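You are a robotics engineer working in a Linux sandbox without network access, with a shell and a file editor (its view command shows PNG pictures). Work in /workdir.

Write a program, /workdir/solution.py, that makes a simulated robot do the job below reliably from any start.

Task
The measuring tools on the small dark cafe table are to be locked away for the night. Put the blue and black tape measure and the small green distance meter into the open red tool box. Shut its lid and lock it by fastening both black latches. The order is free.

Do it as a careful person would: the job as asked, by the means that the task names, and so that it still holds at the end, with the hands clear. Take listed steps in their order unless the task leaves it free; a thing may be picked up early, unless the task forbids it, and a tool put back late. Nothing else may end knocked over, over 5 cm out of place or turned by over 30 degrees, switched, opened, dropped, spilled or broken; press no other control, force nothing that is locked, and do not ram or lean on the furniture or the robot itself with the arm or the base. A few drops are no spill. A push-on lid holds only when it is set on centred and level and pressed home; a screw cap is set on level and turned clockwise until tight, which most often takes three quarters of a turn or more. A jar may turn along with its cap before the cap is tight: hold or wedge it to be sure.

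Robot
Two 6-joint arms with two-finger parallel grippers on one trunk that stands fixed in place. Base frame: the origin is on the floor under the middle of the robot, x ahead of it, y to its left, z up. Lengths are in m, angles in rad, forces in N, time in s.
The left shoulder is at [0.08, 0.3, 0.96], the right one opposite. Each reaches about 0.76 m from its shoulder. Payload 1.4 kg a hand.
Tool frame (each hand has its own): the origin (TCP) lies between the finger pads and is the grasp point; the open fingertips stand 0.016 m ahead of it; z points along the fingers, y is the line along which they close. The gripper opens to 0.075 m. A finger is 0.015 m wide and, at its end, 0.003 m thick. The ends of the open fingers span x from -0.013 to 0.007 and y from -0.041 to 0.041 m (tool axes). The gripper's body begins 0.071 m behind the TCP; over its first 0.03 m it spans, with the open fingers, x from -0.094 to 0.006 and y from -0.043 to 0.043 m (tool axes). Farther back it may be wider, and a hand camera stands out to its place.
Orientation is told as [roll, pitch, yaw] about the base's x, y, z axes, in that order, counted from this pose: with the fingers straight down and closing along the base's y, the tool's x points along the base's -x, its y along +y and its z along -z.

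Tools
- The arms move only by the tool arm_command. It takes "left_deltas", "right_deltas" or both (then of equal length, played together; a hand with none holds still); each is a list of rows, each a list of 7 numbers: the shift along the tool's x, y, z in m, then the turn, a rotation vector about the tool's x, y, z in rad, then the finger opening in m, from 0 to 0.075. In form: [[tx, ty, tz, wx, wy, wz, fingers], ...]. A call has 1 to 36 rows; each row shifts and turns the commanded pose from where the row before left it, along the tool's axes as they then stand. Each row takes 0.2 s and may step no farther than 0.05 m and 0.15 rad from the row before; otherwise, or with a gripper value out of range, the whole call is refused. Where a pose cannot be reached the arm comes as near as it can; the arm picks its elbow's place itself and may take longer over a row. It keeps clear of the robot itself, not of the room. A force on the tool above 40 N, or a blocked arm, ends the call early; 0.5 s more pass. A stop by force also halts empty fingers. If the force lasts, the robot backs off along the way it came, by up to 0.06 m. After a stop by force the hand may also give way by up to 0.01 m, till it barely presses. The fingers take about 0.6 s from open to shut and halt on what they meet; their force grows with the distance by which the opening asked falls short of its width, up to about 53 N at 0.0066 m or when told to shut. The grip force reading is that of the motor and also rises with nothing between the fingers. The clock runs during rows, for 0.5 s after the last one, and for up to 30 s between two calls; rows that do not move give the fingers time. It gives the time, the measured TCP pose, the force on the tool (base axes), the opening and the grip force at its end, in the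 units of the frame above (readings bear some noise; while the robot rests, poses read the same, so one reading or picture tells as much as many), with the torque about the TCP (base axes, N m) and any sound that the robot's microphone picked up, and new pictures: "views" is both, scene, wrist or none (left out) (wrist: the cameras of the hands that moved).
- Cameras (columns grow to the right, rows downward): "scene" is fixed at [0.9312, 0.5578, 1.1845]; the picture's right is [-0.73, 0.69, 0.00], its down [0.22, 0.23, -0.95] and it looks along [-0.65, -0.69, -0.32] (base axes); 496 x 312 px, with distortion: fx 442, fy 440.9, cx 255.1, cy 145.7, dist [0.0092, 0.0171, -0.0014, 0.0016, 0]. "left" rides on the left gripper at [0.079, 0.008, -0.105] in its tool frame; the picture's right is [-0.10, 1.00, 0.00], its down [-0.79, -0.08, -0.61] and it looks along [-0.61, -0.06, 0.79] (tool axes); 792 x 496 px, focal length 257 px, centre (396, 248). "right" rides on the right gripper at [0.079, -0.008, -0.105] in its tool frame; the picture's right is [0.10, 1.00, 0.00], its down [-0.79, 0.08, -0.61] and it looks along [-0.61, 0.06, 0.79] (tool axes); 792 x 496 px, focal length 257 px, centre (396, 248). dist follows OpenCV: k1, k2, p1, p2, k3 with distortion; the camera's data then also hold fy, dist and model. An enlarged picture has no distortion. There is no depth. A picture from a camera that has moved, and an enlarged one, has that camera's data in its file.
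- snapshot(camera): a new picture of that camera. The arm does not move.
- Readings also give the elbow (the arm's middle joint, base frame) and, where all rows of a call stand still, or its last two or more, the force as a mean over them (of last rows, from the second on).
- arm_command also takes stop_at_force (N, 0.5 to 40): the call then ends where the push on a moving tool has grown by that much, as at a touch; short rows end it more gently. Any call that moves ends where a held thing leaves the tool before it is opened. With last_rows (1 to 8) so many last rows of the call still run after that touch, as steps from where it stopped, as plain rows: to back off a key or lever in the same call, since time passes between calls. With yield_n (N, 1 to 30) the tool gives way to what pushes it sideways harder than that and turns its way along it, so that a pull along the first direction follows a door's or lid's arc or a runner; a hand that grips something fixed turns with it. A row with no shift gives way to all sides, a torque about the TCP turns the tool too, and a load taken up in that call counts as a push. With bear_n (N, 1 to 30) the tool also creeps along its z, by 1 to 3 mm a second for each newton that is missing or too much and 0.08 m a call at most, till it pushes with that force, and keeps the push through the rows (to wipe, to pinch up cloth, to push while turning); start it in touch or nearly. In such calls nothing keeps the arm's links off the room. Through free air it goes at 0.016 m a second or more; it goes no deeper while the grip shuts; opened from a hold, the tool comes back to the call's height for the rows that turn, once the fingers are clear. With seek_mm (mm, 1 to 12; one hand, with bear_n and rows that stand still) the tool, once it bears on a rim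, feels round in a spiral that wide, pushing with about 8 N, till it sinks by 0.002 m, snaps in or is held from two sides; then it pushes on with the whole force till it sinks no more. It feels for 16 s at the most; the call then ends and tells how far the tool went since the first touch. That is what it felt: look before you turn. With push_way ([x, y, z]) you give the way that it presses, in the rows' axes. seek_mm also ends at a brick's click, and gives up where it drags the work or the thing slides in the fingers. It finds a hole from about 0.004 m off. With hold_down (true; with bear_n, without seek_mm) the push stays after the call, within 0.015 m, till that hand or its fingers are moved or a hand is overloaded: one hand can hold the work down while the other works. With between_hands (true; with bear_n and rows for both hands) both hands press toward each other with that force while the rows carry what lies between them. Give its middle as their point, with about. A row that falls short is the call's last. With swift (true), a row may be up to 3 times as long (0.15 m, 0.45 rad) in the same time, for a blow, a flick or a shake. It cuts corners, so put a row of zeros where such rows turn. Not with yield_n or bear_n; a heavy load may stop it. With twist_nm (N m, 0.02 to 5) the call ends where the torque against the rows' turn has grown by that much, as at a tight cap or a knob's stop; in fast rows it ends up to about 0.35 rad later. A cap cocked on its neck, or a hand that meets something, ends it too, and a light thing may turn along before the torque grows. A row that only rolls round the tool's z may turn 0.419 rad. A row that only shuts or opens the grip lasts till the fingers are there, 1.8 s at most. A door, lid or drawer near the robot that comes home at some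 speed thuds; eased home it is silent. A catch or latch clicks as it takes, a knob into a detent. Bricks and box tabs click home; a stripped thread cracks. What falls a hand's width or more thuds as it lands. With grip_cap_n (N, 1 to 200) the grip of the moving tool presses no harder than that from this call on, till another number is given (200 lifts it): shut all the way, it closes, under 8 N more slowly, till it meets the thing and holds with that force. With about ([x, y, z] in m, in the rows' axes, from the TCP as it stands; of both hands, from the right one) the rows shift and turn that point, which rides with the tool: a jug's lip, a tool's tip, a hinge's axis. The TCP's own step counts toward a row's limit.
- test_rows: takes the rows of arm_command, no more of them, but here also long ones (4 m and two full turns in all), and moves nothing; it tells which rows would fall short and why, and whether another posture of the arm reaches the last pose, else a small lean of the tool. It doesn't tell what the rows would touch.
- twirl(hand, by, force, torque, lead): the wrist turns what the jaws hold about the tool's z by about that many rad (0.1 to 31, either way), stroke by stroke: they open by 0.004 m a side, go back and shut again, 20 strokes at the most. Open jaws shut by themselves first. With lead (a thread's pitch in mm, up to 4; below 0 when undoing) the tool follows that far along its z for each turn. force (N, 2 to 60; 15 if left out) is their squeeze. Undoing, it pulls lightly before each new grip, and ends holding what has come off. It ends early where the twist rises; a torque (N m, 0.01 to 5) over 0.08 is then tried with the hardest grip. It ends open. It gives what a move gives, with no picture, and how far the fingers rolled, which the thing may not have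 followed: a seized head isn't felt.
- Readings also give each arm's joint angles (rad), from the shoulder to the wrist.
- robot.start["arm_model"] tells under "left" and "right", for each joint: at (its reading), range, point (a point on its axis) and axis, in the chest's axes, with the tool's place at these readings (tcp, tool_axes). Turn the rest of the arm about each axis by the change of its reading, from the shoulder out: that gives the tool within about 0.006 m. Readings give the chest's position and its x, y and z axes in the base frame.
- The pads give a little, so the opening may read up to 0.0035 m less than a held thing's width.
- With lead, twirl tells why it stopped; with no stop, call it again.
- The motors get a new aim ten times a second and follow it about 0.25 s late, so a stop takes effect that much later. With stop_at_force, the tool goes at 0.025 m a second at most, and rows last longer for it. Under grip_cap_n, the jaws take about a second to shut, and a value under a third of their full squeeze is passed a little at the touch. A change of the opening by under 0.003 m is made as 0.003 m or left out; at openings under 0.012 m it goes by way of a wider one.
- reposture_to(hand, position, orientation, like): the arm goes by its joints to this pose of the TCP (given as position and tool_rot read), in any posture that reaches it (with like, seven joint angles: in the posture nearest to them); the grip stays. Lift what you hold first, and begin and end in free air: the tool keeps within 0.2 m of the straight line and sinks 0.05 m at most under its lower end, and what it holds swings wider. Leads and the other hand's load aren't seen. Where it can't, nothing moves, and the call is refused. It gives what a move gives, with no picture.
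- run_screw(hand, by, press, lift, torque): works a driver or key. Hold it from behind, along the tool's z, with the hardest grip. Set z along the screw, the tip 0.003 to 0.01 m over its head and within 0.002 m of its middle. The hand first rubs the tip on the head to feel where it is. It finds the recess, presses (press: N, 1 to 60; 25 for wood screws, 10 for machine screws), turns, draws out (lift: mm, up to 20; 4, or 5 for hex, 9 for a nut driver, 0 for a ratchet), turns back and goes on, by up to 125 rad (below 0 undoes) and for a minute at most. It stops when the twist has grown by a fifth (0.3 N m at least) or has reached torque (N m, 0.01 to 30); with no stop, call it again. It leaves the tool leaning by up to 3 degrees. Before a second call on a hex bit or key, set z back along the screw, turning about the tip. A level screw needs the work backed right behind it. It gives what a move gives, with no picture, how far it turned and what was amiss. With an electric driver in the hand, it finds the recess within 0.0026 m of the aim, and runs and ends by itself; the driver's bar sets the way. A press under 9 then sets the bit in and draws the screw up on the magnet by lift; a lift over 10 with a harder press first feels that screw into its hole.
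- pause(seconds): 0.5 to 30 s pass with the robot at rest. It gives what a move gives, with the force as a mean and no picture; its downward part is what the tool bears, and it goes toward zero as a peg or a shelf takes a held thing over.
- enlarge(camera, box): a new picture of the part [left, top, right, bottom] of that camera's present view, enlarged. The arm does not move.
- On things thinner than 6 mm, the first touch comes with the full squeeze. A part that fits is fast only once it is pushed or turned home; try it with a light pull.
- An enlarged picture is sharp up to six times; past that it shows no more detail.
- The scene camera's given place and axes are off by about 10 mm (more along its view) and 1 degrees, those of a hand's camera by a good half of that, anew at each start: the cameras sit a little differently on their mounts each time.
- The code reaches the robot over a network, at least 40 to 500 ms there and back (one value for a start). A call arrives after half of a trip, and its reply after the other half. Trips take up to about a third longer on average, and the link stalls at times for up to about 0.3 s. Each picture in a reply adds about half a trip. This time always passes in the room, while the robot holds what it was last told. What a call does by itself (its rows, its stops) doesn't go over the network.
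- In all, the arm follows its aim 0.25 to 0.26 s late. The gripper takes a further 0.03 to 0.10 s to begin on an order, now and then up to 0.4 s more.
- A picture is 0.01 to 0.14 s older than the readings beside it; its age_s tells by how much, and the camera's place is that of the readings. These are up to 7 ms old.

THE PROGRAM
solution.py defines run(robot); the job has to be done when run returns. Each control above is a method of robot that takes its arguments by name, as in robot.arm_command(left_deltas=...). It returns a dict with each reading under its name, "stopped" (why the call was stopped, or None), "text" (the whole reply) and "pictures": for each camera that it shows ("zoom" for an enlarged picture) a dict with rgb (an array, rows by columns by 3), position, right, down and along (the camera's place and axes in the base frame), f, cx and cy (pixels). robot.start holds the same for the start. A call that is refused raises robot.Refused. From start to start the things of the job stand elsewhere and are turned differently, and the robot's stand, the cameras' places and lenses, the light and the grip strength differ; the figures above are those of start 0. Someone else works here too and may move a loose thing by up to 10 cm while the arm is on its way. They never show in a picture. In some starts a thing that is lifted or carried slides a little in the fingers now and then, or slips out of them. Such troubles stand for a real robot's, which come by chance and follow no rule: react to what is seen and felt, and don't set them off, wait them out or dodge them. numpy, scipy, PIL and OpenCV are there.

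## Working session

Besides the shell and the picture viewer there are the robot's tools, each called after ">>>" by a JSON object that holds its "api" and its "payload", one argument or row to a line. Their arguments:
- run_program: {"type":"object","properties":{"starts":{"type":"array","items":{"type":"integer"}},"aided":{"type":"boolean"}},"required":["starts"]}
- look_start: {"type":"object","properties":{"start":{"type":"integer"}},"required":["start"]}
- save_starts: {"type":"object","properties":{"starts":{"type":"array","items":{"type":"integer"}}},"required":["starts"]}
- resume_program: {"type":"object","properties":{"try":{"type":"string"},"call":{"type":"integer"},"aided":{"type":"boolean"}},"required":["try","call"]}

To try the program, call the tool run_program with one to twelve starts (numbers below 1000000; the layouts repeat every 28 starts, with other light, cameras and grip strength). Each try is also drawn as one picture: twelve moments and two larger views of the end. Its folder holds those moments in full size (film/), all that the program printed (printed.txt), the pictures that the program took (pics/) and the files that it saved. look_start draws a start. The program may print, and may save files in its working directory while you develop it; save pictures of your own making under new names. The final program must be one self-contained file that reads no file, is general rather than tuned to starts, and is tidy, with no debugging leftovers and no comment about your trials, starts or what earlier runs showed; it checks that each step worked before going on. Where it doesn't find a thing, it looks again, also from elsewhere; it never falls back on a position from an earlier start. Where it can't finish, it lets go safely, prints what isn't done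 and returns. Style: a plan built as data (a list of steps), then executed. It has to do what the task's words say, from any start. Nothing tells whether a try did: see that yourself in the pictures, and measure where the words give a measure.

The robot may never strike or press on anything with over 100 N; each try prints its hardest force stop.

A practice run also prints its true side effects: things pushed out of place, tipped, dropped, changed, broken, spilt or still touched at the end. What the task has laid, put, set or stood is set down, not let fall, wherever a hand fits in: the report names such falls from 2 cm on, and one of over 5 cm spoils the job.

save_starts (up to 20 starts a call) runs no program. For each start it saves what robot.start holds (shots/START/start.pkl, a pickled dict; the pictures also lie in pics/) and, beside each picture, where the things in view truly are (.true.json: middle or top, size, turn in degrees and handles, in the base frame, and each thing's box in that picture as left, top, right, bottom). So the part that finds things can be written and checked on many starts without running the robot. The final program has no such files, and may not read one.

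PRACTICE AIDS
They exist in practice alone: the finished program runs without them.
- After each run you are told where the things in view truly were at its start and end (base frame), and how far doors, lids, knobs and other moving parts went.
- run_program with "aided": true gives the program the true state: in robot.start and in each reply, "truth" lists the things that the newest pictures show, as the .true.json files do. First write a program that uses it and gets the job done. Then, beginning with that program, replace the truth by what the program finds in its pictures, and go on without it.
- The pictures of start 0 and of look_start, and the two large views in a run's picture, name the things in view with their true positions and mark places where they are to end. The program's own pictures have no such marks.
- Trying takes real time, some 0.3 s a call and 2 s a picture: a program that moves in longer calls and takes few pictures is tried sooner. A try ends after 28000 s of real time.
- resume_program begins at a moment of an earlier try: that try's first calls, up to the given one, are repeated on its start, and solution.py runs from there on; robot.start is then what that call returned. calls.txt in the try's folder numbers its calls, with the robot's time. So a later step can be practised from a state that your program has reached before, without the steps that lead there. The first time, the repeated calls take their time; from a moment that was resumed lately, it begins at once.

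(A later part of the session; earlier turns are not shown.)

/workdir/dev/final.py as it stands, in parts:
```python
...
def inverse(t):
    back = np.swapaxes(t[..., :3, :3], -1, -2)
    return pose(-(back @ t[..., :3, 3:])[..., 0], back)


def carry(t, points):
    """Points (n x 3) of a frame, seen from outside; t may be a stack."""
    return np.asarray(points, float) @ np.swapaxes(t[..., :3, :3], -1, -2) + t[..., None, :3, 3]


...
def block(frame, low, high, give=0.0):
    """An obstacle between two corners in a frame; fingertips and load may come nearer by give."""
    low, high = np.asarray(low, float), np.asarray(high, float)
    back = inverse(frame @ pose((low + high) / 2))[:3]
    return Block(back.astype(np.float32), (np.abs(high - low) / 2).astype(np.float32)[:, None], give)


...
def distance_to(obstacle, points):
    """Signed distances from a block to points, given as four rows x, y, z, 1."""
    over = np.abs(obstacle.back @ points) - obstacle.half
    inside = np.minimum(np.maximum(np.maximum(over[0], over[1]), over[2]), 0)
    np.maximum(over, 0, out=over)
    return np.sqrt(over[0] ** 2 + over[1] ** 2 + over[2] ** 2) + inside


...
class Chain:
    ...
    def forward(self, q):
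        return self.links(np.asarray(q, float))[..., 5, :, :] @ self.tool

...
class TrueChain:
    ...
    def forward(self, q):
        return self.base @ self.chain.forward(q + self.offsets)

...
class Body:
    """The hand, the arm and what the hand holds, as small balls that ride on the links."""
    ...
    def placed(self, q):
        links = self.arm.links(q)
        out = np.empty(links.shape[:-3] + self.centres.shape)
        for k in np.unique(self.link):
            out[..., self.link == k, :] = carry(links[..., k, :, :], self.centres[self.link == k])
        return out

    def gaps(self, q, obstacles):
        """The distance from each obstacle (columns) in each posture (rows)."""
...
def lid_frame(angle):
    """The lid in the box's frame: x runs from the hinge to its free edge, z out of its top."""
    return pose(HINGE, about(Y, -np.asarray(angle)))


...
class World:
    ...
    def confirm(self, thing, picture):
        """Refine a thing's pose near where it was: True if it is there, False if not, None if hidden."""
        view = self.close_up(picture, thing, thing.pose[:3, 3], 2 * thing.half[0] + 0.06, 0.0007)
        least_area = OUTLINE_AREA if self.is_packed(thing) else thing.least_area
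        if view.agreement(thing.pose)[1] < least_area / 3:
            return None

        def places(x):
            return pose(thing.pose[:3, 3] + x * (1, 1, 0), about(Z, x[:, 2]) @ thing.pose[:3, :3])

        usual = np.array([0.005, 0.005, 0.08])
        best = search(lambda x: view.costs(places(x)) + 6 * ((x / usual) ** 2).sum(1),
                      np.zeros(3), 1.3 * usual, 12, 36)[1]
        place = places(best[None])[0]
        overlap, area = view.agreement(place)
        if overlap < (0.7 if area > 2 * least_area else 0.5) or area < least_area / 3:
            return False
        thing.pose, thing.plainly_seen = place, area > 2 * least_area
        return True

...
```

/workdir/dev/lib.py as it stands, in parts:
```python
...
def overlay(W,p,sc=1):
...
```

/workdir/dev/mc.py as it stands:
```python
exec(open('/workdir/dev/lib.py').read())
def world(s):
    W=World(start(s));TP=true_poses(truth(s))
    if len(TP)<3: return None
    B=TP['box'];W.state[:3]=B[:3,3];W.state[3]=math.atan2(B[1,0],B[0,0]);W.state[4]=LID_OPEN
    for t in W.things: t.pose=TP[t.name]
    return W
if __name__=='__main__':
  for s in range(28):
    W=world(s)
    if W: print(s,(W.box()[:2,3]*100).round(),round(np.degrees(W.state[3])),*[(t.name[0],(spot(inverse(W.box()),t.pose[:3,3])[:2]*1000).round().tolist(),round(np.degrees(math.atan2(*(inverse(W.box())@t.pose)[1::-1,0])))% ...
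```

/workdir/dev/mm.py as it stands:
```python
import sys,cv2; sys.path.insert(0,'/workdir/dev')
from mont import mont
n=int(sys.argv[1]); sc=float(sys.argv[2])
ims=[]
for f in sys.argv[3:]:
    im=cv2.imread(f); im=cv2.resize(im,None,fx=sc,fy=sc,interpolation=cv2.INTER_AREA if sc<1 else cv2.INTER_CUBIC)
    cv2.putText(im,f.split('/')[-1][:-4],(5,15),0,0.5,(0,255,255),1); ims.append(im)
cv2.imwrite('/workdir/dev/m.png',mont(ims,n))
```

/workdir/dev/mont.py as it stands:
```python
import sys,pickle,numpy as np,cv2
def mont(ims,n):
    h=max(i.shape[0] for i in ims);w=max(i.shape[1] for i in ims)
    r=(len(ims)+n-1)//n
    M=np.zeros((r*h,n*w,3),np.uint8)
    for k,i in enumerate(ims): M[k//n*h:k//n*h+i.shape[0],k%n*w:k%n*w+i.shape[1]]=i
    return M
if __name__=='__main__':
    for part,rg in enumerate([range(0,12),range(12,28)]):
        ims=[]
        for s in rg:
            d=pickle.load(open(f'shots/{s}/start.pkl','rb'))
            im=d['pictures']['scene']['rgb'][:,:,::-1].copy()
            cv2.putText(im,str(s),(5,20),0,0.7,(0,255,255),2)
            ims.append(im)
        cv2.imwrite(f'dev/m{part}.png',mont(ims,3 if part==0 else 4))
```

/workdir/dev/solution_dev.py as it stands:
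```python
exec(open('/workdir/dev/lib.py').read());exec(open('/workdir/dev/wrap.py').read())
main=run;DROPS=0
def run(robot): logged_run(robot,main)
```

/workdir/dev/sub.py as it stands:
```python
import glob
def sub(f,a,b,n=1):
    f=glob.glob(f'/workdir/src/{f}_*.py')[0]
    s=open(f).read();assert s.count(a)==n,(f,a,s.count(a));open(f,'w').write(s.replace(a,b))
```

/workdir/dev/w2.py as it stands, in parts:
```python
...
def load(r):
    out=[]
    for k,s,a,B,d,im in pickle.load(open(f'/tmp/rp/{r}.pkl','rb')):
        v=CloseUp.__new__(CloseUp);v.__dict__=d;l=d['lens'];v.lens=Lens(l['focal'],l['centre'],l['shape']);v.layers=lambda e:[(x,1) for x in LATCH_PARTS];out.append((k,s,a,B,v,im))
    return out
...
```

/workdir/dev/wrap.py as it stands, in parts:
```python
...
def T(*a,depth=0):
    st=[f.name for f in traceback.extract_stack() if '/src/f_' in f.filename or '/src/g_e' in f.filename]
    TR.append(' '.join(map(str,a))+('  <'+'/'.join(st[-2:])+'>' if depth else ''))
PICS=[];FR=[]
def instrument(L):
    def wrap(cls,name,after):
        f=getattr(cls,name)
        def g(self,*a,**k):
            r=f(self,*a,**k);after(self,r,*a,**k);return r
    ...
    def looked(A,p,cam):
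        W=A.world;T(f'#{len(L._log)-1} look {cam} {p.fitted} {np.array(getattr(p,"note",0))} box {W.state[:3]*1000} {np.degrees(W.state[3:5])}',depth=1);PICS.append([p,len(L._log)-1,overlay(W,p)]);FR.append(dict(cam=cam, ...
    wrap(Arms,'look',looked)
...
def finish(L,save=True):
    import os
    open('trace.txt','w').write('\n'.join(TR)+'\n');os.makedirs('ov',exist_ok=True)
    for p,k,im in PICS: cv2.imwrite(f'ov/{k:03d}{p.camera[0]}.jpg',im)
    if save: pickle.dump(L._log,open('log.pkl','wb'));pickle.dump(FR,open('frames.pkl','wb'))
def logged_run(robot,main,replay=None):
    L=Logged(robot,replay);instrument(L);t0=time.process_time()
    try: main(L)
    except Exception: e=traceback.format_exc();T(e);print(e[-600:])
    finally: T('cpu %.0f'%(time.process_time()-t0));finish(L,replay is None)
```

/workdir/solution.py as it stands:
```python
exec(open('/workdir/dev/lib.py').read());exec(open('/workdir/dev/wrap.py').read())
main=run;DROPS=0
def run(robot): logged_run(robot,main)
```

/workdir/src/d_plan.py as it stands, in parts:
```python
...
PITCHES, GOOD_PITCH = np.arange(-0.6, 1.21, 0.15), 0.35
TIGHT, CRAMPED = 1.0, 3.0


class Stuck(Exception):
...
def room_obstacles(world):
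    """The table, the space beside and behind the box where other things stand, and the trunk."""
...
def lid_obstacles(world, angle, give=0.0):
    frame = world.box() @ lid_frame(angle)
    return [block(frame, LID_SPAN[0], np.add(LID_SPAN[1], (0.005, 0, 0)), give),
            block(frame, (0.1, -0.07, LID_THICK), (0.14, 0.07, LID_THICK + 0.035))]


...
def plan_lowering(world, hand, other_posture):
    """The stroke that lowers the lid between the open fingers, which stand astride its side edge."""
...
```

```bash
cd /workdir; export OMP_NUM_THREADS=1 OPENBLAS_NUM_THREADS=1; cat > dev/ls.py <<'E'
exec(open('/workdir/dev/mc.py').read().split("if __name__")[0])
ex=explore
last={}
def explore(c,l,h,*a,**k):
    r=ex(c,l,h,*a,**k);last['r']=r;return r
for s in map(int,sys.argv[1:]):
    W=world(s)
    if not W: continue
    try: st=plan_lowering(W,'right',AT_REST)
    except Stuck as e: print(s,e);continue
    B=Body(W.arm('right'),WIDE);f=W.lid-.05
    obs=lid_obstacles(W,W.lid)+[block(W.box(),*BOX_SPAN)]
    g=[B.gaps(st(f,o),obs)[0]*1000 for o in (.04,.02,0)]
    tr=min(B.gaps(st(a,o),room_obstacles(W)[-2:]).min() for a,o in((.03,0),(.03,.07),(f,.075)))
    print(s,(W.box()[:2,3]*100).round(),round(np.degrees(W.state[3])),'%.2f'%last['r'][0],last['r'][1],*[x.round() for x in g],'trunk %.0f'%(tr*1000))
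E
python3 dev/ls.py $(seq 0 27); grep -n "" runs/025_start124/trace.txt | sed -n 99,104p | cut -c1-160; ls runs/025_start124 runs/025_start124/ov
```

```text
0 [53. -8.] 135 -0.01 [ 0.32  0.19  0.15 -0.15  0.53 -0.05] [ 17.  70. 163.] [ 10.  54. 148.] [  4.  42. 134.] trunk 16
1 [53. -8.] 135 -0.01 [ 0.76  0.19  0.14 -0.15  0.53 -0.06] [ 18.  70. 164.] [ 10.  54. 149.] [  4.  42. 134.] trunk 16
2 [60. -8.] 135 -0.50 [ 0.54  0.21  0.14 -0.05  0.31 -0.1 ] [ 17.  89. 187.] [ 12.  77. 173.] [  9.  69. 160.] trunk 30
3 [ 50. -11.] 135 1.29 [ 1.    0.12  0.07 -0.15  0.33 -0.08] [ 20.  64. 114.] [  4.  44. 112.] [ -0.  24. 102.] trunk 9
4 [53. -8.] 135 -0.01 [ 0.35  0.19  0.16 -0.15  0.52 -0.04] [ 17.  69. 162.] [ 10.  53. 146.] [  4.  42. 132.] trunk 16
5 [ 57. -11.] 135 -0.34 [ 0.79  0.21  0.11 -0.11  0.47 -0.1 ] [ 19.  88. 185.] [ 12.  75. 170.] [  9.  66. 157.] trunk 22
6 [ 50. -11.] 135 1.30 [ 0.2   0.12  0.08 -0.15  0.32 -0.06] [ 20.  64. 109.] [  3.  44. 107.] [-1. 24. 99.] trunk 11
7 [53. -1.] 135 -0.07 [ 0.68  0.19  0.13 -0.04  0.54 -0.03] [ 19.  73. 161.] [ 10.  58. 146.] [  7.  47. 132.] trunk 16
8 [50. -4.] 135 0.82 [ 0.64  0.17  0.17 -0.11  0.6   0.02] [ 18.  60. 145.] [  8.  42. 128.] [  4.  27. 113.] trunk 8
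9 [57. -4.] 135 -0.37 [ 1.    0.21  0.13 -0.09  0.48 -0.13] [ 18.  87. 188.] [ 12.  74. 174.] [  9.  65. 161.] trunk 25
10 [53. -8.] 135 -0.01 [ 0.18  0.19  0.18 -0.15  0.51 -0.02] [ 16.  68. 158.] [ 10.  52. 143.] [  3.  41. 129.] trunk 16
11 [53. -8.] 135 -0.01 [ 0.8   0.19  0.19 -0.15  0.5  -0.  ] [ 15.  67. 157.] [ 10.  51. 141.] [  3.  40. 127.] trunk 16
12 [ 50. -11.] 135 1.32 [ 1.    0.11  0.08 -0.15  0.31 -0.07] [ 20.  64. 103.] [  3.  44. 101.] [-1. 24. 98.] trunk 14
13 [53. -8.] 135 -0.01 [ 0.09  0.19  0.16 -0.15  0.52 -0.04] [ 17.  69. 161.] [ 10.  53. 146.] [  4.  41. 132.] trunk 15
14 [53. -8.] 135 -0.02 [ 0.22  0.19  0.16 -0.15  0.52 -0.04] [ 17.  69. 161.] [ 10.  53. 146.] [  4.  41. 132.] trunk 16
15 [53. -8.] 135 -0.02 [ 0.72  0.19  0.17 -0.15  0.52 -0.03] [ 17.  68. 160.] [ 10.  52. 145.] [  3.  41. 130.] trunk 16
16 [53. -8.] 135 -0.01 [ 0.14  0.19  0.19 -0.15  0.51 -0.  ] [ 15.  67. 157.] [ 10.  52. 142.] [  3.  41. 128.] trunk 16
17 [53. -8.] 135 -0.01 [ 1.    0.19  0.16 -0.15  0.52 -0.03] [ 17.  69. 161.] [ 10.  53. 146.] [  4.  41. 131.] trunk 15
18 [ 57. -11.] 135 -0.34 [ 0.66  0.21  0.12 -0.12  0.47 -0.09] [ 19.  88. 183.] [ 12.  75. 169.] [  9.  66. 156.] trunk 22
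19 [57. -4.] 135 -0.37 [ 0.92  0.21  0.13 -0.08  0.49 -0.13] [ 18.  88. 189.] [ 12.  75. 175.] [  9.  66. 163.] trunk 25
20 [53. -8.] 135 -0.01 [ 1.    0.19  0.15 -0.15  0.53 -0.05] [ 18.  69. 162.] [ 10.  53. 147.] [  4.  41. 133.] trunk 16
21 [53. -8.] 135 -0.01 [ 0.67  0.19  0.16 -0.15  0.53 -0.04] [ 17.  69. 162.] [ 10.  54. 147.] [  4.  42. 133.] trunk 16
22 [ 57. -11.] 135 -0.34 [ 0.28  0.21  0.11 -0.1   0.47 -0.1 ] [ 19.  88. 184.] [ 12.  75. 170.] [  9.  66. 157.] trunk 22
23 [ 50. -11.] 135 1.29 [ 0.37  0.12  0.08 -0.15  0.32 -0.07] [ 20.  64. 109.] [  4.  44. 107.] [ -1.  24. 100.] trunk 11
24 [50. -4.] 135 0.82 [ 1.    0.17  0.17 -0.11  0.6   0.01] [ 18.  60. 145.] [  8.  42. 129.] [  4.  27. 114.] trunk 8
25 [53. -8.] 135 -0.02 [ 0.34  0.19  0.16 -0.15  0.52 -0.04] [ 17.  69. 161.] [ 10.  53. 146.] [  4.  41. 132.] trunk 15
26 [57. -4.] 135 -0.37 [ 0.56  0.21  0.13 -0.09  0.49 -0.13] [ 18.  87. 188.] [ 12.  74. 174.] [  9.  65. 162.] trunk 25
27 [ 57. -11.] 135 -0.34 [ 0.78  0.21  0.11 -0.11  0.47 -0.09] [ 19.  88. 184.] [ 12.  75. 169.] [  9.  65. 156.] trunk 22
99:#72 look right True [102.     0.78   7.17] box [ 496.99 -118.17  736.33] [134.96  78.48]  <shut_lid/expect_no_change>
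100:#73 t146 r n5 p[ 48.33 -31.41 100.69] F[-3.2  1.   0. ] o0.0749   <shut_lid> e[-1  1  0] 1
101:MOVED laser distance meter [8. 4. 0.] 3
102:#74 t148 r n6 p[ 51.13 -29.6  100.51] F[-7.  -2.9  0. ] o0.0749   <shut_lid> e[-1 -9 -2] 1
103:#75 t155 r n33 p[ 43.1  -20.15  92.27] F[ 0.8 -1.3 -0.2] o0.0749   <shut_lid> e[ 0 -1 -8] 1
104:#76 t159 r n20 p[ 38.53 -25.14  93.82] F[-0.1 -0.3  1.3] o0.0749  heard: thud  <shut_lid> e[ 5 -2 10] 3
runs/025_start124:
calls.txt
film
film.png
frames.pkl
log.pkl
ov
pics
printed.txt
solution.py
trace.txt

runs/025_start124/ov:
003l.jpg
005l.jpg
007l.jpg
011l.jpg
013l.jpg
015l.jpg
017l.jpg
021l.jpg
022s.jpg
031l.jpg
035l.jpg
038l.jpg
040l.jpg
042l.jpg
044l.jpg
046l.jpg
051l.jpg
060l.jpg
064r.jpg
066r.jpg
068r.jpg
070r.jpg
072r.jpg
077r.jpg
078s.jpg
087l.jpg
089l.jpg
094l.jpg
097l.jpg
099l.jpg
101l.jpg
106l.jpg
111l.jpg
```

```bash
cd /workdir; export OMP_NUM_THREADS=1 OPENBLAS_NUM_THREADS=1; cat > dev/ls2.py <<'E'
exec(open('/workdir/dev/mc.py').read().split("if __name__")[0])
for s in map(int,sys.argv[1:]):
    W=world(s)
    st=plan_lowering(W,'right',AT_REST)
    B=Body(W.arm('right'),WIDE);f=W.lid-.05
    q=st(f,0);P=B.placed(q);L=carry(inverse(W.box()@lid_frame(W.lid)),P);Tl=carry(inverse(W.arm('right').forward(q)),P)
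    pts=np.vstack([P.T,np.ones(len(P))]).astype(np.float32)
    d=distance_to(lid_obstacles(W,W.lid)[0],pts)-B.radii
    print(s)
    for k in np.argsort(d)[:8]: print('  ',round(d[k]*1000),(Tl[k]*1000).round(),(L[k]*1000).round())
E
python3 dev/ls2.py 0 6; python3 dev/mm.py 2 0.8 runs/025_start124/ov/072r.jpg runs/025_start124/ov/077r.jpg; ls runs/025_start124/film; python3 - <<'E'
import pickle
L=pickle.load(open('/workdir/runs/025_start124/log.pkl','rb'))
for k in range(71,78):
    r=L[k][2];print(k,[(t['name'][-8:],t.get('centre'),t.get('yaw'),t.get('now')) for t in r.get('truth',[]) if 'box' in t['name'] and 'latch' not in t['name']])
E
```

```text
0
   4 [-33.  37.  -6.] [226. 120.  -3.]
   6 [-25.  37.   2.] [218. 113.  -5.]
   7 [-42.  37. -13.] [235. 126.  -1.]
   8 [-16.  37.   9.] [209. 106.  -7.]
   8 [ 7. 37. -4.] [186. 120.  -7.]
   10 [ 7. 37.  6.] [186. 110.  -9.]
   10 [-8. 37. 16.] [201. 100.  -9.]
   10 [-1. 37. 16.] [193. 100.  -9.]
6
   -1 [-33.  38.  -6.] [150. 119.   2.]
   1 [-25.  38.   2.] [141. 113.   0.]
   2 [-16.  38.   9.] [133. 106.  -1.]
   3 [-8. 38. 16.] [124.  99.  -2.]
   4 [ 7. 38. -4.] [110. 121.  -2.]
   4 [ 7. 38.  6.] [110. 111.  -3.]
   4 [-0. 38. 16.] [116. 100.  -3.]
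   5 [ 7. 38. 16.] [109. 100.  -4.]
00_0s.png
01_13s.png
02_35s.png
03_47s.png
04_63s.png
05_84s.png
06_104s.png
07_127s.png
08_155s.png
09_183s.png
10_222s.png
11_252s.png
71 [('tool box', None, -135.0, None), (' box lid', [0.58, -0.198, 1.009], None, 78.0), ('tool box', [0.495, -0.113, 0.81], -135.0, None)]
72 [('tool box', None, -135.0, None), (' box lid', [0.58, -0.198, 1.009], None, 78.0), ('tool box', [0.495, -0.113, 0.81], -135.0, None)]
73 [('tool box', None, -135.0, None), (' box lid', [0.58, -0.198, 1.009], None, 78.0), ('tool box', [0.495, -0.113, 0.81], -135.0, None)]
74 [('tool box', None, -133.0, None), (' box lid', [0.588, -0.19, 1.009], None, 76.4), ('tool box', [0.502, -0.111, 0.81], -133.0, None)]
75 [('tool box', None, -132.0, None), (' box lid', [0.505, -0.11, 0.916], None, 2.5), ('tool box', [0.504, -0.11, 0.81], -132.0, None), ('crew box', [0.68, 0.128, 0.809], 135.0, None)]
76 [('tool box', None, -132.0, None), (' box lid', [0.504, -0.109, 0.911], None, -0.0), ('tool box', [0.504, -0.11, 0.81], -132.0, None)]
77 [('tool box', None, -132.0, None), (' box lid', [0.504, -0.109, 0.911], None, -0.0), ('tool box', [0.504, -0.11, 0.81], -132.0, None)]
```

View /workdir/dev/m.png

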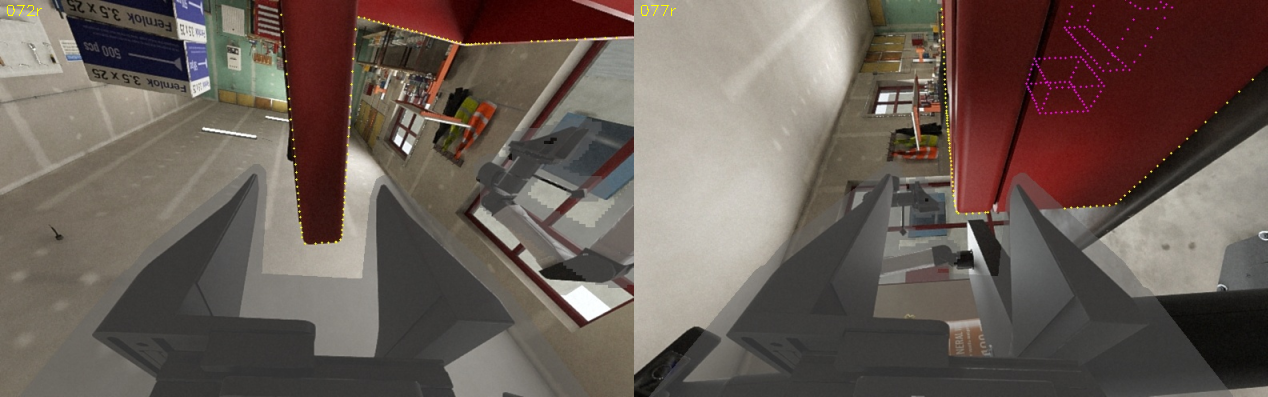

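```bash
cd /workdir/dev; export OMP_NUM_THREADS=1 OPENBLAS_NUM_THREADS=1; python3 - <<'E'
from sub import sub
sub('d',"""        lower_tip = np.c_[reach, np.full(len(x), BOX_HALF - 0.02 + out), 0.03 * (0.2 - reach)]
""","""        same_gap = (0.2 - reach) * np.interp(angle, (0.03, first - 0.05), (0.03, -0.06))
        lower_tip = np.c_[reach, np.full(len(x), BOX_HALF - 0.02 + out), same_gap]
""")
E
cat > ls2.py <<'E'
exec(open('/workdir/dev/mc.py').read().split("if __name__")[0])
ex=explore
last={}
def explore(c,l,h,*a,**k):
    r=ex(c,l,h,*a,**k);last['r']=r;return r
for s in map(int,sys.argv[1:]):
    W=world(s)
    st=plan_lowering(W,'right',AT_REST)
    B=Body(W.arm('right'),WIDE);f=W.lid-.05
    q=st(f,0);P=B.placed(q);L=carry(inverse(W.box()@lid_frame(W.lid)),P);Tl=carry(inverse(W.arm('right').forward(q)),P)
    pts=np.vstack([P.T,np.ones(len(P))]).astype(np.float32)
    d=distance_to(lid_obstacles(W,W.lid)[0],pts)-B.radii
    print(s,'%.2f'%last['r'][0],last['r'][1],'lower %.1f upper %.1f'%(d[L[:,2]<.025].min()*1000,d[L[:,2]>.025].min()*1000))
E
python3 ls2.py 0 2 3 5 6 7 8 9 12 23
```

```text
0 -0.02 [ 0.21  0.19  0.17 -0.15  0.52 -0.03] lower 4.2 upper 13.8
2 -0.50 [ 0.36  0.21  0.15 -0.06  0.31 -0.1 ] lower 8.1 upper 15.3
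3 0.99 [ 0.59  0.11  0.08 -0.15  0.31 -0.07] lower 7.0 upper 13.8
5 -0.34 [ 1.    0.2   0.11 -0.07  0.44 -0.12] lower 8.0 upper 15.4
6 0.99 [ 0.35  0.11  0.08 -0.15  0.31 -0.07] lower 6.9 upper 13.8
7 -0.08 [ 0.91  0.19  0.13 -0.04  0.54 -0.02] lower 8.4 upper 15.2
8 0.80 [ 0.86  0.17  0.17 -0.11  0.6   0.01] lower 6.0 upper 14.1
9 -0.37 [ 0.77  0.21  0.13 -0.08  0.49 -0.13] lower 8.3 upper 15.3
12 0.99 [ 0.61  0.11  0.08 -0.15  0.31 -0.06] lower 6.9 upper 13.9
23 0.99 [ 0.53  0.11  0.08 -0.15  0.31 -0.07] lower 6.9 upper 13.8
```

```bash
cd /workdir/dev; export OMP_NUM_THREADS=1 OPENBLAS_NUM_THREADS=1; grep -n "0\.05" ../src/d_plan.py ../src/f_job.py | grep -i "first\|lid"; cat ds.py; cd ..; grep -h "confirm . .* False" runs/02[0-5]*/trace.txt | awk '{print $2,$3,$4,$5,$6,$7,$8}' | sort | head -70
```

```text
../src/d_plan.py:358:        same_gap = (0.2 - reach) * np.interp(angle, (0.03, first - 0.05), (0.03, -0.06))
../src/d_plan.py:364:    stations = [((first - 0.05, 0.075), fixed + lid_obstacles(world, first))]
../src/d_plan.py:366:                 for angle in np.linspace(first - 0.05, 0.03, 6)]
../src/f_job.py:6:LID_SHUT, LATCH_SHUT, LATCH_CATCH = 0.04, 0.055, 0.11
../src/f_job.py:265:            arms.travel(hand, stroke(world.lid - 0.05, 0.075))
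../src/f_job.py:267:            first = world.lid - 0.05
import sys,re,glob
for d in sorted(glob.glob(f'/workdir/runs/{sys.argv[1]}*'),key=lambda d:int(d.split('start')[1])):
    L=[re.sub(' +',' ',l).strip() for l in open(d+'/trace.txt')];o=[]
    for a,b in zip(L,L[1:]):
        if ' look ' in a and('descend' in a or 'hover' in a):
            m=re.match(r'confirm (\w) \w+ (\w+) \[(.*?)\].*?(?:err \[(.*?)\] (-?\d+))?$',b)
            if m:
                n=m.group(3).split();e=max(abs(float(x)) for x in m.group(4).split()) if m.group(4) else -1
                o.append(('| '+m.group(1)+' ' if 'hover' in a else '')+(f"{float(n[0]):.2f}/{float(n[1]):.0f}/{e:.0f}/{m.group(5)}" if m.group(2)!='None' else 'N')+('!' if m.group(2)=='False' else ''))
    print(d.split('start')[1],*o)
t left False [ 0.46 459.22] at
t left False [ 0.47 100.57] at
t left False [ 0.47 941.86] at
t left False [ 0.49 108.1 ]
t left False [ 0.5 1432.51] at
t right False [ 0.33 1114.79] at
t right False [ 0.6 101.86] at
t scene False [ 0.46 797.43] at
```

```bash
cd /workdir/dev; export OMP_NUM_THREADS=1 OPENBLAS_NUM_THREADS=1; python3 - <<'E'
from sub import sub
sub('c',"""or area < least_area / 3:
            return False
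""","""or area < least_area / 3:
            return None if overlap > 0.3 and area < least_area else False
""")
sub('d',"TIGHT, CRAMPED = 1.0, 3.0\n","TIGHT, CRAMPED = 1.0, 3.0\nLID_LEAD = 0.06\n")
sub('d',"(0.03, first - 0.05), (0.03, -0.06))","(0.03, first - LID_LEAD), (0.03, -LID_LEAD))")
sub('d',"[((first - 0.05, 0.075),","[((first - LID_LEAD, 0.075),")
sub('d',"np.linspace(first - 0.05, 0.03, 6)]","np.linspace(first - LID_LEAD, 0.03, 6)]")
sub('f',"stroke(world.lid - 0.05, 0.075)","stroke(world.lid - LID_LEAD, 0.075)")
sub('f',"first = world.lid - 0.05","first = world.lid - LID_LEAD")
# lighter wrapper
s=open('wrap.py').read()
s=s.replace("PICS.append([p,len(L._log)-1,overlay(W,p)])","flush();PICS.append([p,len(L._log)-1,overlay(W,p)])")
s=s.replace("PICS=[];FR=[]","""PICS=[];FR=[]
def flush():
    import os;os.makedirs('ov',exist_ok=True)
    for p,k,im in PICS: cv2.imwrite(f'ov/{k:03d}{p.camera[0]}.jpg',im)
    PICS.clear()""")
s=s.replace("""    for p,k,im in PICS: cv2.imwrite(f'ov/{k:03d}{p.camera[0]}.jpg',im)
    if save:""","""    flush()
    if save:""")
s=s.replace("T('cpu %.0f'%(time.process_time()-t0))","T('cpu %.0f'%(time.process_time()-t0),'rss',__import__('resource').getrusage(0).ru_maxrss//1024)")
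open('wrap.py','w').write(s)
E
sed -i 's/f=W.lid-.05/f=W.lid-LID_LEAD/' ls2.py; python3 ls2.py 0 2 3 8 12; cmp solution_dev.py ../solution.py; df -h /workdir | tail -1; du -sh ../runs
```

```text
0 -0.03 [ 0.27  0.19  0.18 -0.15  0.51 -0.02] lower 6.4 upper 11.9
2 -0.50 [ 1.    0.21  0.15 -0.06  0.31 -0.09] lower 10.2 upper 13.2
3 0.96 [ 0.61  0.11  0.08 -0.15  0.31 -0.06] lower 8.4 upper 12.8
8 0.77 [ 0.8   0.18  0.23 -0.15  0.58  0.03] lower 5.6 upper 11.1
12 0.97 [ 0.42  0.11  0.08 -0.15  0.31 -0.07] lower 8.3 upper 12.9
/dev/vda        252G  7.1G   75G   9% /
4.2G	../runs
```

>>> {"api": "run_program", "payload": {
  "starts": [152,143,146,148,140,163,142,147],
  "aided": true
}}

```text
start 152: the program ran to its end; ended at 320 s after 157 calls; force stops 0; side effects: none; picture: runs/026_start152/film.png
truly, at the start (base frame, m): tape measure middle [0.372, 0.067, 0.768], turned -116.0 degrees; laser distance meter middle [0.34, 0.177, 0.749], turned 161.0 degrees; red tool box lid middle [0.58, -0.198, 1.009], turned to 78.0 degrees (shut 0.0, open 100.0); red tool box first latch middle [0.442, 0.042, 0.863], turned to 80.0 degrees (shut 0.0, open 80.0); red tool box second latch middle [0.34, -0.06, 0.863], turned to 80.0 degrees (shut 0.0, open 80.0); measure key middle [0.345, 0.192, 0.768], slid to -0.0 (shut 0.0, open 0.004); work glove middle [0.579, 0.265, 0.764]; red tool box middle [0.495, -0.113, 0.81], turned -135.0 degrees; work glove middle [0.657, 0.344, 0.764]; chipboard offcut middle [0.697, 0.244, 0.743], turned 137.0 degrees; open screw box middle [0.68, 0.128, 0.809], turned 135.0 degrees; open screw box middle [0.784, 0.207, 0.804], turned -130.0 degrees
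truly, at the end (base frame, m): tape measure middle [0.498, -0.063, 0.774], turned 39.0 degrees; laser distance meter middle [0.558, -0.113, 0.766], turned -109.0 degrees; red tool box lid middle [0.495, -0.113, 0.911], turned to -0.0 degrees (shut 0.0, open 100.0); red tool box first latch middle [0.455, 0.028, 0.885], turned to 0.0 degrees (shut 0.0, open 80.0); red tool box second latch middle [0.353, -0.074, 0.885], turned to 0.0 degrees (shut 0.0, open 80.0); black flask middle [0.472, -0.745, 1.015], turned 135.0 degrees; work glove middle [0.579, 0.265, 0.764]; red tool box middle [0.495, -0.114, 0.81], turned -135.0 degrees
truly, parts that move: red tool box lid turns from 0 (shut) to 100 (open) degrees: 78 at the start, -0 to 78 on the way, -0 at the end; red tool box first latch turns from 0 (shut) to 80 (open) degrees: 80 at the start, 0 to 80 on the way, 0 at the end; red tool box second latch turns from 0 (shut) to 80 (open) degrees: 80 at the start, 0 to 80 on the way, 0 at the end; measure key slides from 0 (shut) to 4 (open) mm: -0 at the start, -0 to -0 on the way, -0 at the end
put the distance meter into the box: the distance meter slipped out
Both tools are in the box, its lid is shut and both latches are fastened.

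start 143: the program ran to its end; ended at 243 s after 111 calls; force stops 0; side effects: none; picture: runs/026_start143/film.png
truly, at the start (base frame, m): tape measure middle [0.343, 0.064, 0.768], turned 92.0 degrees; laser distance meter middle [0.26, 0.006, 0.749], turned 61.0 degrees; red tool box lid middle [0.58, -0.198, 1.009], turned to 78.0 degrees (shut 0.0, open 100.0); red tool box first latch middle [0.442, 0.042, 0.863], turned to 80.0 degrees (shut 0.0, open 80.0); red tool box second latch middle [0.34, -0.06, 0.863], turned to 80.0 degrees (shut 0.0, open 80.0); work glove middle [0.579, 0.265, 0.764]; red tool box middle [0.495, -0.113, 0.81], turned -135.0 degrees; work glove middle [0.657, 0.344, 0.764]; measure key middle [0.273, -0.002, 0.768], slid to -0.0 (shut 0.0, open 0.004); chipboard offcut middle [0.697, 0.244, 0.743], turned 137.0 degrees; open screw box middle [0.68, 0.128, 0.809], turned 135.0 degrees; open screw box middle [0.784, 0.207, 0.804], turned -130.0 degrees
truly, at the end (base frame, m): tape measure middle [0.557, -0.102, 0.774], turned 138.0 degrees; red tool box lid middle [0.495, -0.115, 0.911], turned to -0.0 degrees (shut 0.0, open 100.0); red tool box second latch middle [0.353, -0.078, 0.885], turned to 0.0 degrees (shut 0.0, open 80.0); black flask middle [0.472, -0.745, 1.015], turned 135.0 degrees; work glove middle [0.579, 0.265, 0.764]; red tool box middle [0.496, -0.116, 0.81], turned -134.0 degrees
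truly, parts that move: red tool box lid turns from 0 (shut) to 100 (open) degrees: 78 at the start, -0 to 78 on the way, -0 at the end; red tool box first latch turns from 0 (shut) to 80 (open) degrees: 80 at the start, -0 to 80 on the way, 0 at the end; red tool box second latch turns from 0 (shut) to 80 (open) degrees: 80 at the start, -0 to 80 on the way, 0 at the end; measure key slides from 0 (shut) to 4 (open) mm: -0 at the start, -0 to -0 on the way, -0 at the end
Both tools are in the box, its lid is shut and both latches are fastened.

start 146: the program ran to its end; ended at 248 s after 115 calls; force stops 0; side effects: none; picture: runs/026_start146/film.png
truly, at the start (base frame, m): tape measure middle [0.345, 0.036, 0.768], turned 120.0 degrees; laser distance meter middle [0.301, 0.152, 0.749], turned -16.0 degrees; red tool box lid middle [0.58, -0.198, 1.009], turned to 78.0 degrees (shut 0.0, open 100.0); red tool box first latch middle [0.442, 0.042, 0.863], turned to 80.0 degrees (shut 0.0, open 80.0); red tool box second latch middle [0.34, -0.06, 0.863], turned to 80.0 degrees (shut 0.0, open 80.0); work glove middle [0.579, 0.265, 0.764]; measure key middle [0.296, 0.138, 0.768], slid to -0.0 (shut 0.0, open 0.004); red tool box middle [0.495, -0.113, 0.81], turned -135.0 degrees; work glove middle [0.657, 0.344, 0.764]; chipboard offcut middle [0.697, 0.244, 0.743], turned 137.0 degrees; open screw box middle [0.68, 0.128, 0.809], turned 135.0 degrees; open screw box middle [0.784, 0.207, 0.804], turned -130.0 degrees
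truly, at the end (base frame, m): tape measure middle [0.463, -0.056, 0.774], turned -67.0 degrees; laser distance meter middle [0.534, -0.105, 0.755], turned 111.0 degrees; red tool box lid middle [0.495, -0.113, 0.911], turned to -0.0 degrees (shut 0.0, open 100.0); red tool box first latch middle [0.455, 0.028, 0.885], turned to 0.0 degrees (shut 0.0, open 80.0); red tool box second latch middle [0.353, -0.073, 0.885], turned to 0.0 degrees (shut 0.0, open 80.0); black flask middle [0.472, -0.745, 1.015], turned 135.0 degrees; red tool box middle [0.495, -0.113, 0.81], turned -135.0 degrees; work glove middle [0.579, 0.265, 0.764]
truly, parts that move: red tool box lid turns from 0 (shut) to 100 (open) degrees: 78 at the start, -0 to 78 on the way, -0 at the end; red tool box first latch turns from 0 (shut) to 80 (open) degrees: 80 at the start, -0 to 80 on the way, 0 at the end; red tool box second latch turns from 0 (shut) to 80 (open) degrees: 80 at the start, -0 to 80 on the way, 0 at the end; measure key slides from 0 (shut) to 4 (open) mm: -0 at the start, -0 to -0 on the way, -0 at the end
Both tools are in the box, its lid is shut and both latches are fastened.

start 148: the program ran to its end; ended at 291 s after 112 calls; force stops 0; side effects: none; picture: runs/026_start148/film.png
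truly, at the start (base frame, m): tape measure middle [0.338, 0.038, 0.768], turned -159.0 degrees; laser distance meter middle [0.301, 0.132, 0.749], turned -20.0 degrees; red tool box lid middle [0.58, -0.127, 1.009], turned to 78.0 degrees (shut 0.0, open 100.0); red tool box first latch middle [0.442, 0.113, 0.863], turned to 80.0 degrees (shut 0.0, open 80.0); red tool box second latch middle [0.34, 0.011, 0.863], turned to 80.0 degrees (shut 0.0, open 80.0); work glove middle [0.579, 0.335, 0.764]; measure key middle [0.296, 0.117, 0.768], slid to -0.0 (shut 0.0, open 0.004); red tool box middle [0.495, -0.042, 0.81], turned -135.0 degrees; work glove middle [0.657, 0.415, 0.764]; open screw box middle [0.68, 0.199, 0.809], turned 135.0 degrees; chipboard offcut middle [0.697, 0.315, 0.743], turned 137.0 degrees; masking tape roll middle [0.771, -0.361, 0.888], turned 135.0 degrees; masking tape roll middle [0.771, -0.361, 0.924], turned 135.0 degrees; open screw box middle [0.784, 0.277, 0.804], turned -130.0 degrees; crumpled cloth middle [0.688, -0.559, 0.902], turned 165.0 degrees; black flask middle [0.472, -0.674, 1.015], turned 135.0 degrees
truly, at the end (base frame, m): tape measure middle [0.51, 0.016, 0.774], turned -118.0 degrees; laser distance meter middle [0.496, -0.095, 0.755], turned -13.0 degrees; red tool box lid middle [0.494, -0.043, 0.911], turned to -0.0 degrees (shut 0.0, open 100.0); red tool box first latch middle [0.454, 0.098, 0.885], turned to 0.0 degrees (shut 0.0, open 80.0); red tool box second latch middle [0.352, -0.003, 0.885], turned to 0.0 degrees (shut 0.0, open 80.0); black flask middle [0.472, -0.674, 1.015], turned 135.0 degrees
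truly, parts that move: red tool box lid turns from 0 (shut) to 100 (open) degrees: 78 at the start, -0 to 78 on the way, -0 at the end; red tool box first latch turns from 0 (shut) to 80 (open) degrees: 80 at the start, -0 to 80 on the way, 0 at the end; red tool box second latch turns from 0 (shut) to 80 (open) degrees: 80 at the start, -0 to 80 on the way, 0 at the end; measure key slides from 0 (shut) to 4 (open) mm: -0 at the start, -0 to -0 on the way, -0 at the end
Both tools are in the box, its lid is shut and both latches are fastened.

start 140: the program ran to its end; ended at 264 s after 115 calls; force stops 0; side effects: none; picture: runs/026_start140/film.png
truly, at the start (base frame, m): tape measure middle [0.264, 0.06, 0.768], turned 178.0 degrees; laser distance meter middle [0.328, 0.107, 0.749], turned -135.0 degrees; red tool box lid middle [0.615, -0.162, 1.009], turned to 78.0 degrees (shut 0.0, open 100.0); red tool box first latch middle [0.477, 0.077, 0.863], turned to 80.0 degrees (shut 0.0, open 80.0); red tool box second latch middle [0.375, -0.024, 0.863], turned to 80.0 degrees (shut 0.0, open 80.0); measure key middle [0.317, 0.118, 0.768], slid to -0.0 (shut 0.0, open 0.004); work glove middle [0.614, 0.3, 0.764]; red tool box middle [0.53, -0.078, 0.81], turned -135.0 degrees; work glove middle [0.692, 0.379, 0.764]; open screw box middle [0.715, 0.164, 0.809], turned 135.0 degrees; chipboard offcut middle [0.732, 0.279, 0.743], turned 137.0 degrees; open screw box middle [0.82, 0.242, 0.804], turned -130.0 degrees; black flask middle [0.507, -0.709, 1.015], turned 135.0 degrees; crumpled cloth middle [0.723, -0.595, 0.902], turned 165.0 degrees
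truly, at the end (base frame, m): tape measure middle [0.522, -0.16, 0.774], turned -105.0 degrees; red tool box lid middle [0.53, -0.077, 0.911], turned to -0.0 degrees (shut 0.0, open 100.0); red tool box first latch middle [0.49, 0.064, 0.885], turned to 0.0 degrees (shut 0.0, open 80.0); red tool box second latch middle [0.389, -0.038, 0.885], turned to 0.0 degrees (shut 0.0, open 80.0); black flask middle [0.507, -0.709, 1.015], turned 135.0 degrees; work glove middle [0.614, 0.3, 0.764]
truly, parts that move: red tool box lid turns from 0 (shut) to 100 (open) degrees: 78 at the start, -0 to 78 on the way, -0 at the end; red tool box first latch turns from 0 (shut) to 80 (open) degrees: 80 at the start, 0 to 80 on the way, 0 at the end; red tool box second latch turns from 0 (shut) to 80 (open) degrees: 80 at the start, 0 to 80 on the way, 0 at the end; measure key slides from 0 (shut) to 4 (open) mm: -0 at the start, -0 to -0 on the way, -0 at the end
Both tools are in the box, its lid is shut and both latches are fastened.

start 163: the program ran to its end; ended at 277 s after 144 calls; force stops 0; side effects: none; picture: runs/026_start163/film.png
truly, at the start (base frame, m): tape measure middle [0.285, -0.016, 0.768], turned -67.0 degrees; laser distance meter middle [0.4, 0.095, 0.749], turned -98.0 degrees; red tool box lid middle [0.58, -0.198, 1.009], turned to 78.0 degrees (shut 0.0, open 100.0); red tool box first latch middle [0.442, 0.042, 0.863], turned to 80.0 degrees (shut 0.0, open 80.0); red tool box second latch middle [0.34, -0.06, 0.863], turned to 80.0 degrees (shut 0.0, open 80.0); work glove middle [0.579, 0.265, 0.764]; measure key middle [0.385, 0.097, 0.768], slid to -0.0 (shut 0.0, open 0.004); red tool box middle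 [0.495, -0.113, 0.81], turned -135.0 degrees; work glove middle [0.657, 0.344, 0.764]; chipboard offcut middle [0.697, 0.244, 0.743], turned 137.0 degrees; open screw box middle [0.68, 0.128, 0.809], turned 135.0 degrees; open screw box middle [0.784, 0.207, 0.804], turned -130.0 degrees
truly, at the end (base frame, m): tape measure middle [0.5, -0.166, 0.774], turned -44.0 degrees; laser distance meter middle [0.56, -0.108, 0.755], turned -132.0 degrees; red tool box lid middle [0.495, -0.114, 0.911], turned to -0.0 degrees (shut 0.0, open 100.0); red tool box first latch middle [0.454, 0.027, 0.885], turned to 0.0 degrees (shut 0.0, open 80.0); red tool box second latch middle [0.354, -0.076, 0.885], turned to 0.0 degrees (shut 0.0, open 80.0); black flask middle [0.472, -0.745, 1.015], turned 135.0 degrees; red tool box middle [0.496, -0.115, 0.81], turned -134.0 degrees; work glove middle [0.579, 0.265, 0.764]
truly, parts that move: red tool box lid turns from 0 (shut) to 100 (open) degrees: 78 at the start, -0 to 78 on the way, -0 at the end; red tool box first latch turns from 0 (shut) to 80 (open) degrees: 80 at the start, 0 to 80 on the way, 0 at the end; red tool box second latch turns from 0 (shut) to 80 (open) degrees: 80 at the start, -0 to 80 on the way, 0 at the end; measure key slides from 0 (shut) to 4 (open) mm: -0 at the start, -0 to -0 on the way, -0 at the end
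put the distance meter into the box: the distance meter is no longer where it was
put the tape measure into the box: the tape measure slipped out
Both tools are in the box, its lid is shut and both latches are fastened.

start 142: the program ran to its end; ended at 364 s after 170 calls; force stops 0; side effects: none; picture: runs/026_start142/film.png
truly, at the start (base frame, m): tape measure middle [0.497, 0.069, 0.768], turned -116.0 degrees; laser distance meter middle [0.438, 0.132, 0.749], turned -55.0 degrees; red tool box lid middle [0.686, -0.162, 1.009], turned to 78.0 degrees (shut 0.0, open 100.0); red tool box first latch middle [0.548, 0.077, 0.863], turned to 80.0 degrees (shut 0.0, open 80.0); red tool box second latch middle [0.446, -0.024, 0.863], turned to 80.0 degrees (shut 0.0, open 80.0); measure key middle [0.426, 0.123, 0.768], slid to -0.0 (shut 0.0, open 0.004); work glove middle [0.685, 0.3, 0.764]; red tool box middle [0.601, -0.078, 0.81], turned -135.0 degrees; work glove middle [0.763, 0.379, 0.764]; open screw box middle [0.786, 0.164, 0.809], turned 135.0 degrees; chipboard offcut middle [0.803, 0.279, 0.743], turned 137.0 degrees
truly, at the end (base frame, m): tape measure middle [0.597, -0.126, 0.774], turned 137.0 degrees; laser distance meter middle [0.649, -0.063, 0.755], turned -133.0 degrees; red tool box lid middle [0.601, -0.077, 0.911], turned to -0.0 degrees (shut 0.0, open 100.0); red tool box first latch middle [0.561, 0.064, 0.885], turned to 0.0 degrees (shut 0.0, open 80.0); red tool box second latch middle [0.459, -0.038, 0.885], turned to 0.1 degrees (shut 0.0, open 80.0)
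truly, parts that move: red tool box lid turns from 0 (shut) to 100 (open) degrees: 78 at the start, -0 to 78 on the way, -0 at the end; red tool box first latch turns from 0 (shut) to 80 (open) degrees: 80 at the start, 0 to 80 on the way, 0 at the end; red tool box second latch turns from 0 (shut) to 80 (open) degrees: 80 at the start, 0.1 to 80 on the way, 0.1 at the end; measure key slides from 0 (shut) to 4 (open) mm: -0 at the start, -0 to -0 on the way, -0 at the end
Both tools are in the box, its lid is shut and both latches are fastened.

start 147: the program ran to its end; ended at 236 s after 116 calls; force stops 0; side effects: none; picture: runs/026_start147/film.png
truly, at the start (base frame, m): tape measure middle [0.321, 0.082, 0.768], turned -143.0 degrees; laser distance meter middle [0.348, 0.195, 0.749], turned -47.0 degrees; red tool box lid middle [0.615, -0.092, 1.009], turned to 78.0 degrees (shut 0.0, open 100.0); red tool box first latch middle [0.477, 0.148, 0.863], turned to 80.0 degrees (shut 0.0, open 80.0); red tool box second latch middle [0.375, 0.046, 0.863], turned to 80.0 degrees (shut 0.0, open 80.0); measure key middle [0.337, 0.185, 0.768], slid to -0.0 (shut 0.0, open 0.004); work glove middle [0.614, 0.371, 0.764]; red tool box middle [0.53, -0.007, 0.81], turned -135.0 degrees; open screw box middle [0.715, 0.235, 0.809], turned 135.0 degrees; work glove middle [0.692, 0.45, 0.764]; chipboard offcut middle [0.732, 0.35, 0.743], turned 137.0 degrees; black flask middle [0.507, -0.639, 1.015], turned 135.0 degrees; crumpled cloth middle [0.723, -0.524, 0.902], turned 165.0 degrees; masking tape roll middle [0.806, -0.325, 0.888], turned 135.0 degrees; masking tape roll middle [0.806, -0.325, 0.924], turned 135.0 degrees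; open screw box middle [0.82, 0.313, 0.804], turned -130.0 degrees
truly, at the end (base frame, m): red tool box lid middle [0.53, -0.007, 0.911], turned to -0.0 degrees (shut 0.0, open 100.0); red tool box first latch middle [0.49, 0.135, 0.885], turned to 0.0 degrees (shut 0.0, open 80.0); red tool box second latch middle [0.389, 0.033, 0.885], turned to 0.1 degrees (shut 0.0, open 80.0); black flask middle [0.507, -0.639, 1.015], turned 135.0 degrees; work glove middle [0.614, 0.371, 0.764]
truly, parts that move: red tool box lid turns from 0 (shut) to 100 (open) degrees: 78 at the start, -0 to 78 on the way, -0 at the end; red tool box first latch turns from 0 (shut) to 80 (open) degrees: 80 at the start, -0 to 80 on the way, 0 at the end; red tool box second latch turns from 0 (shut) to 80 (open) degrees: 80 at the start, 0.1 to 80 on the way, 0.1 at the end; measure key slides from 0 (shut) to 4 (open) mm: -0 at the start, -0 to -0 on the way, -0 at the end
Both tools are in the box, its lid is shut and both latches are fastened.
```

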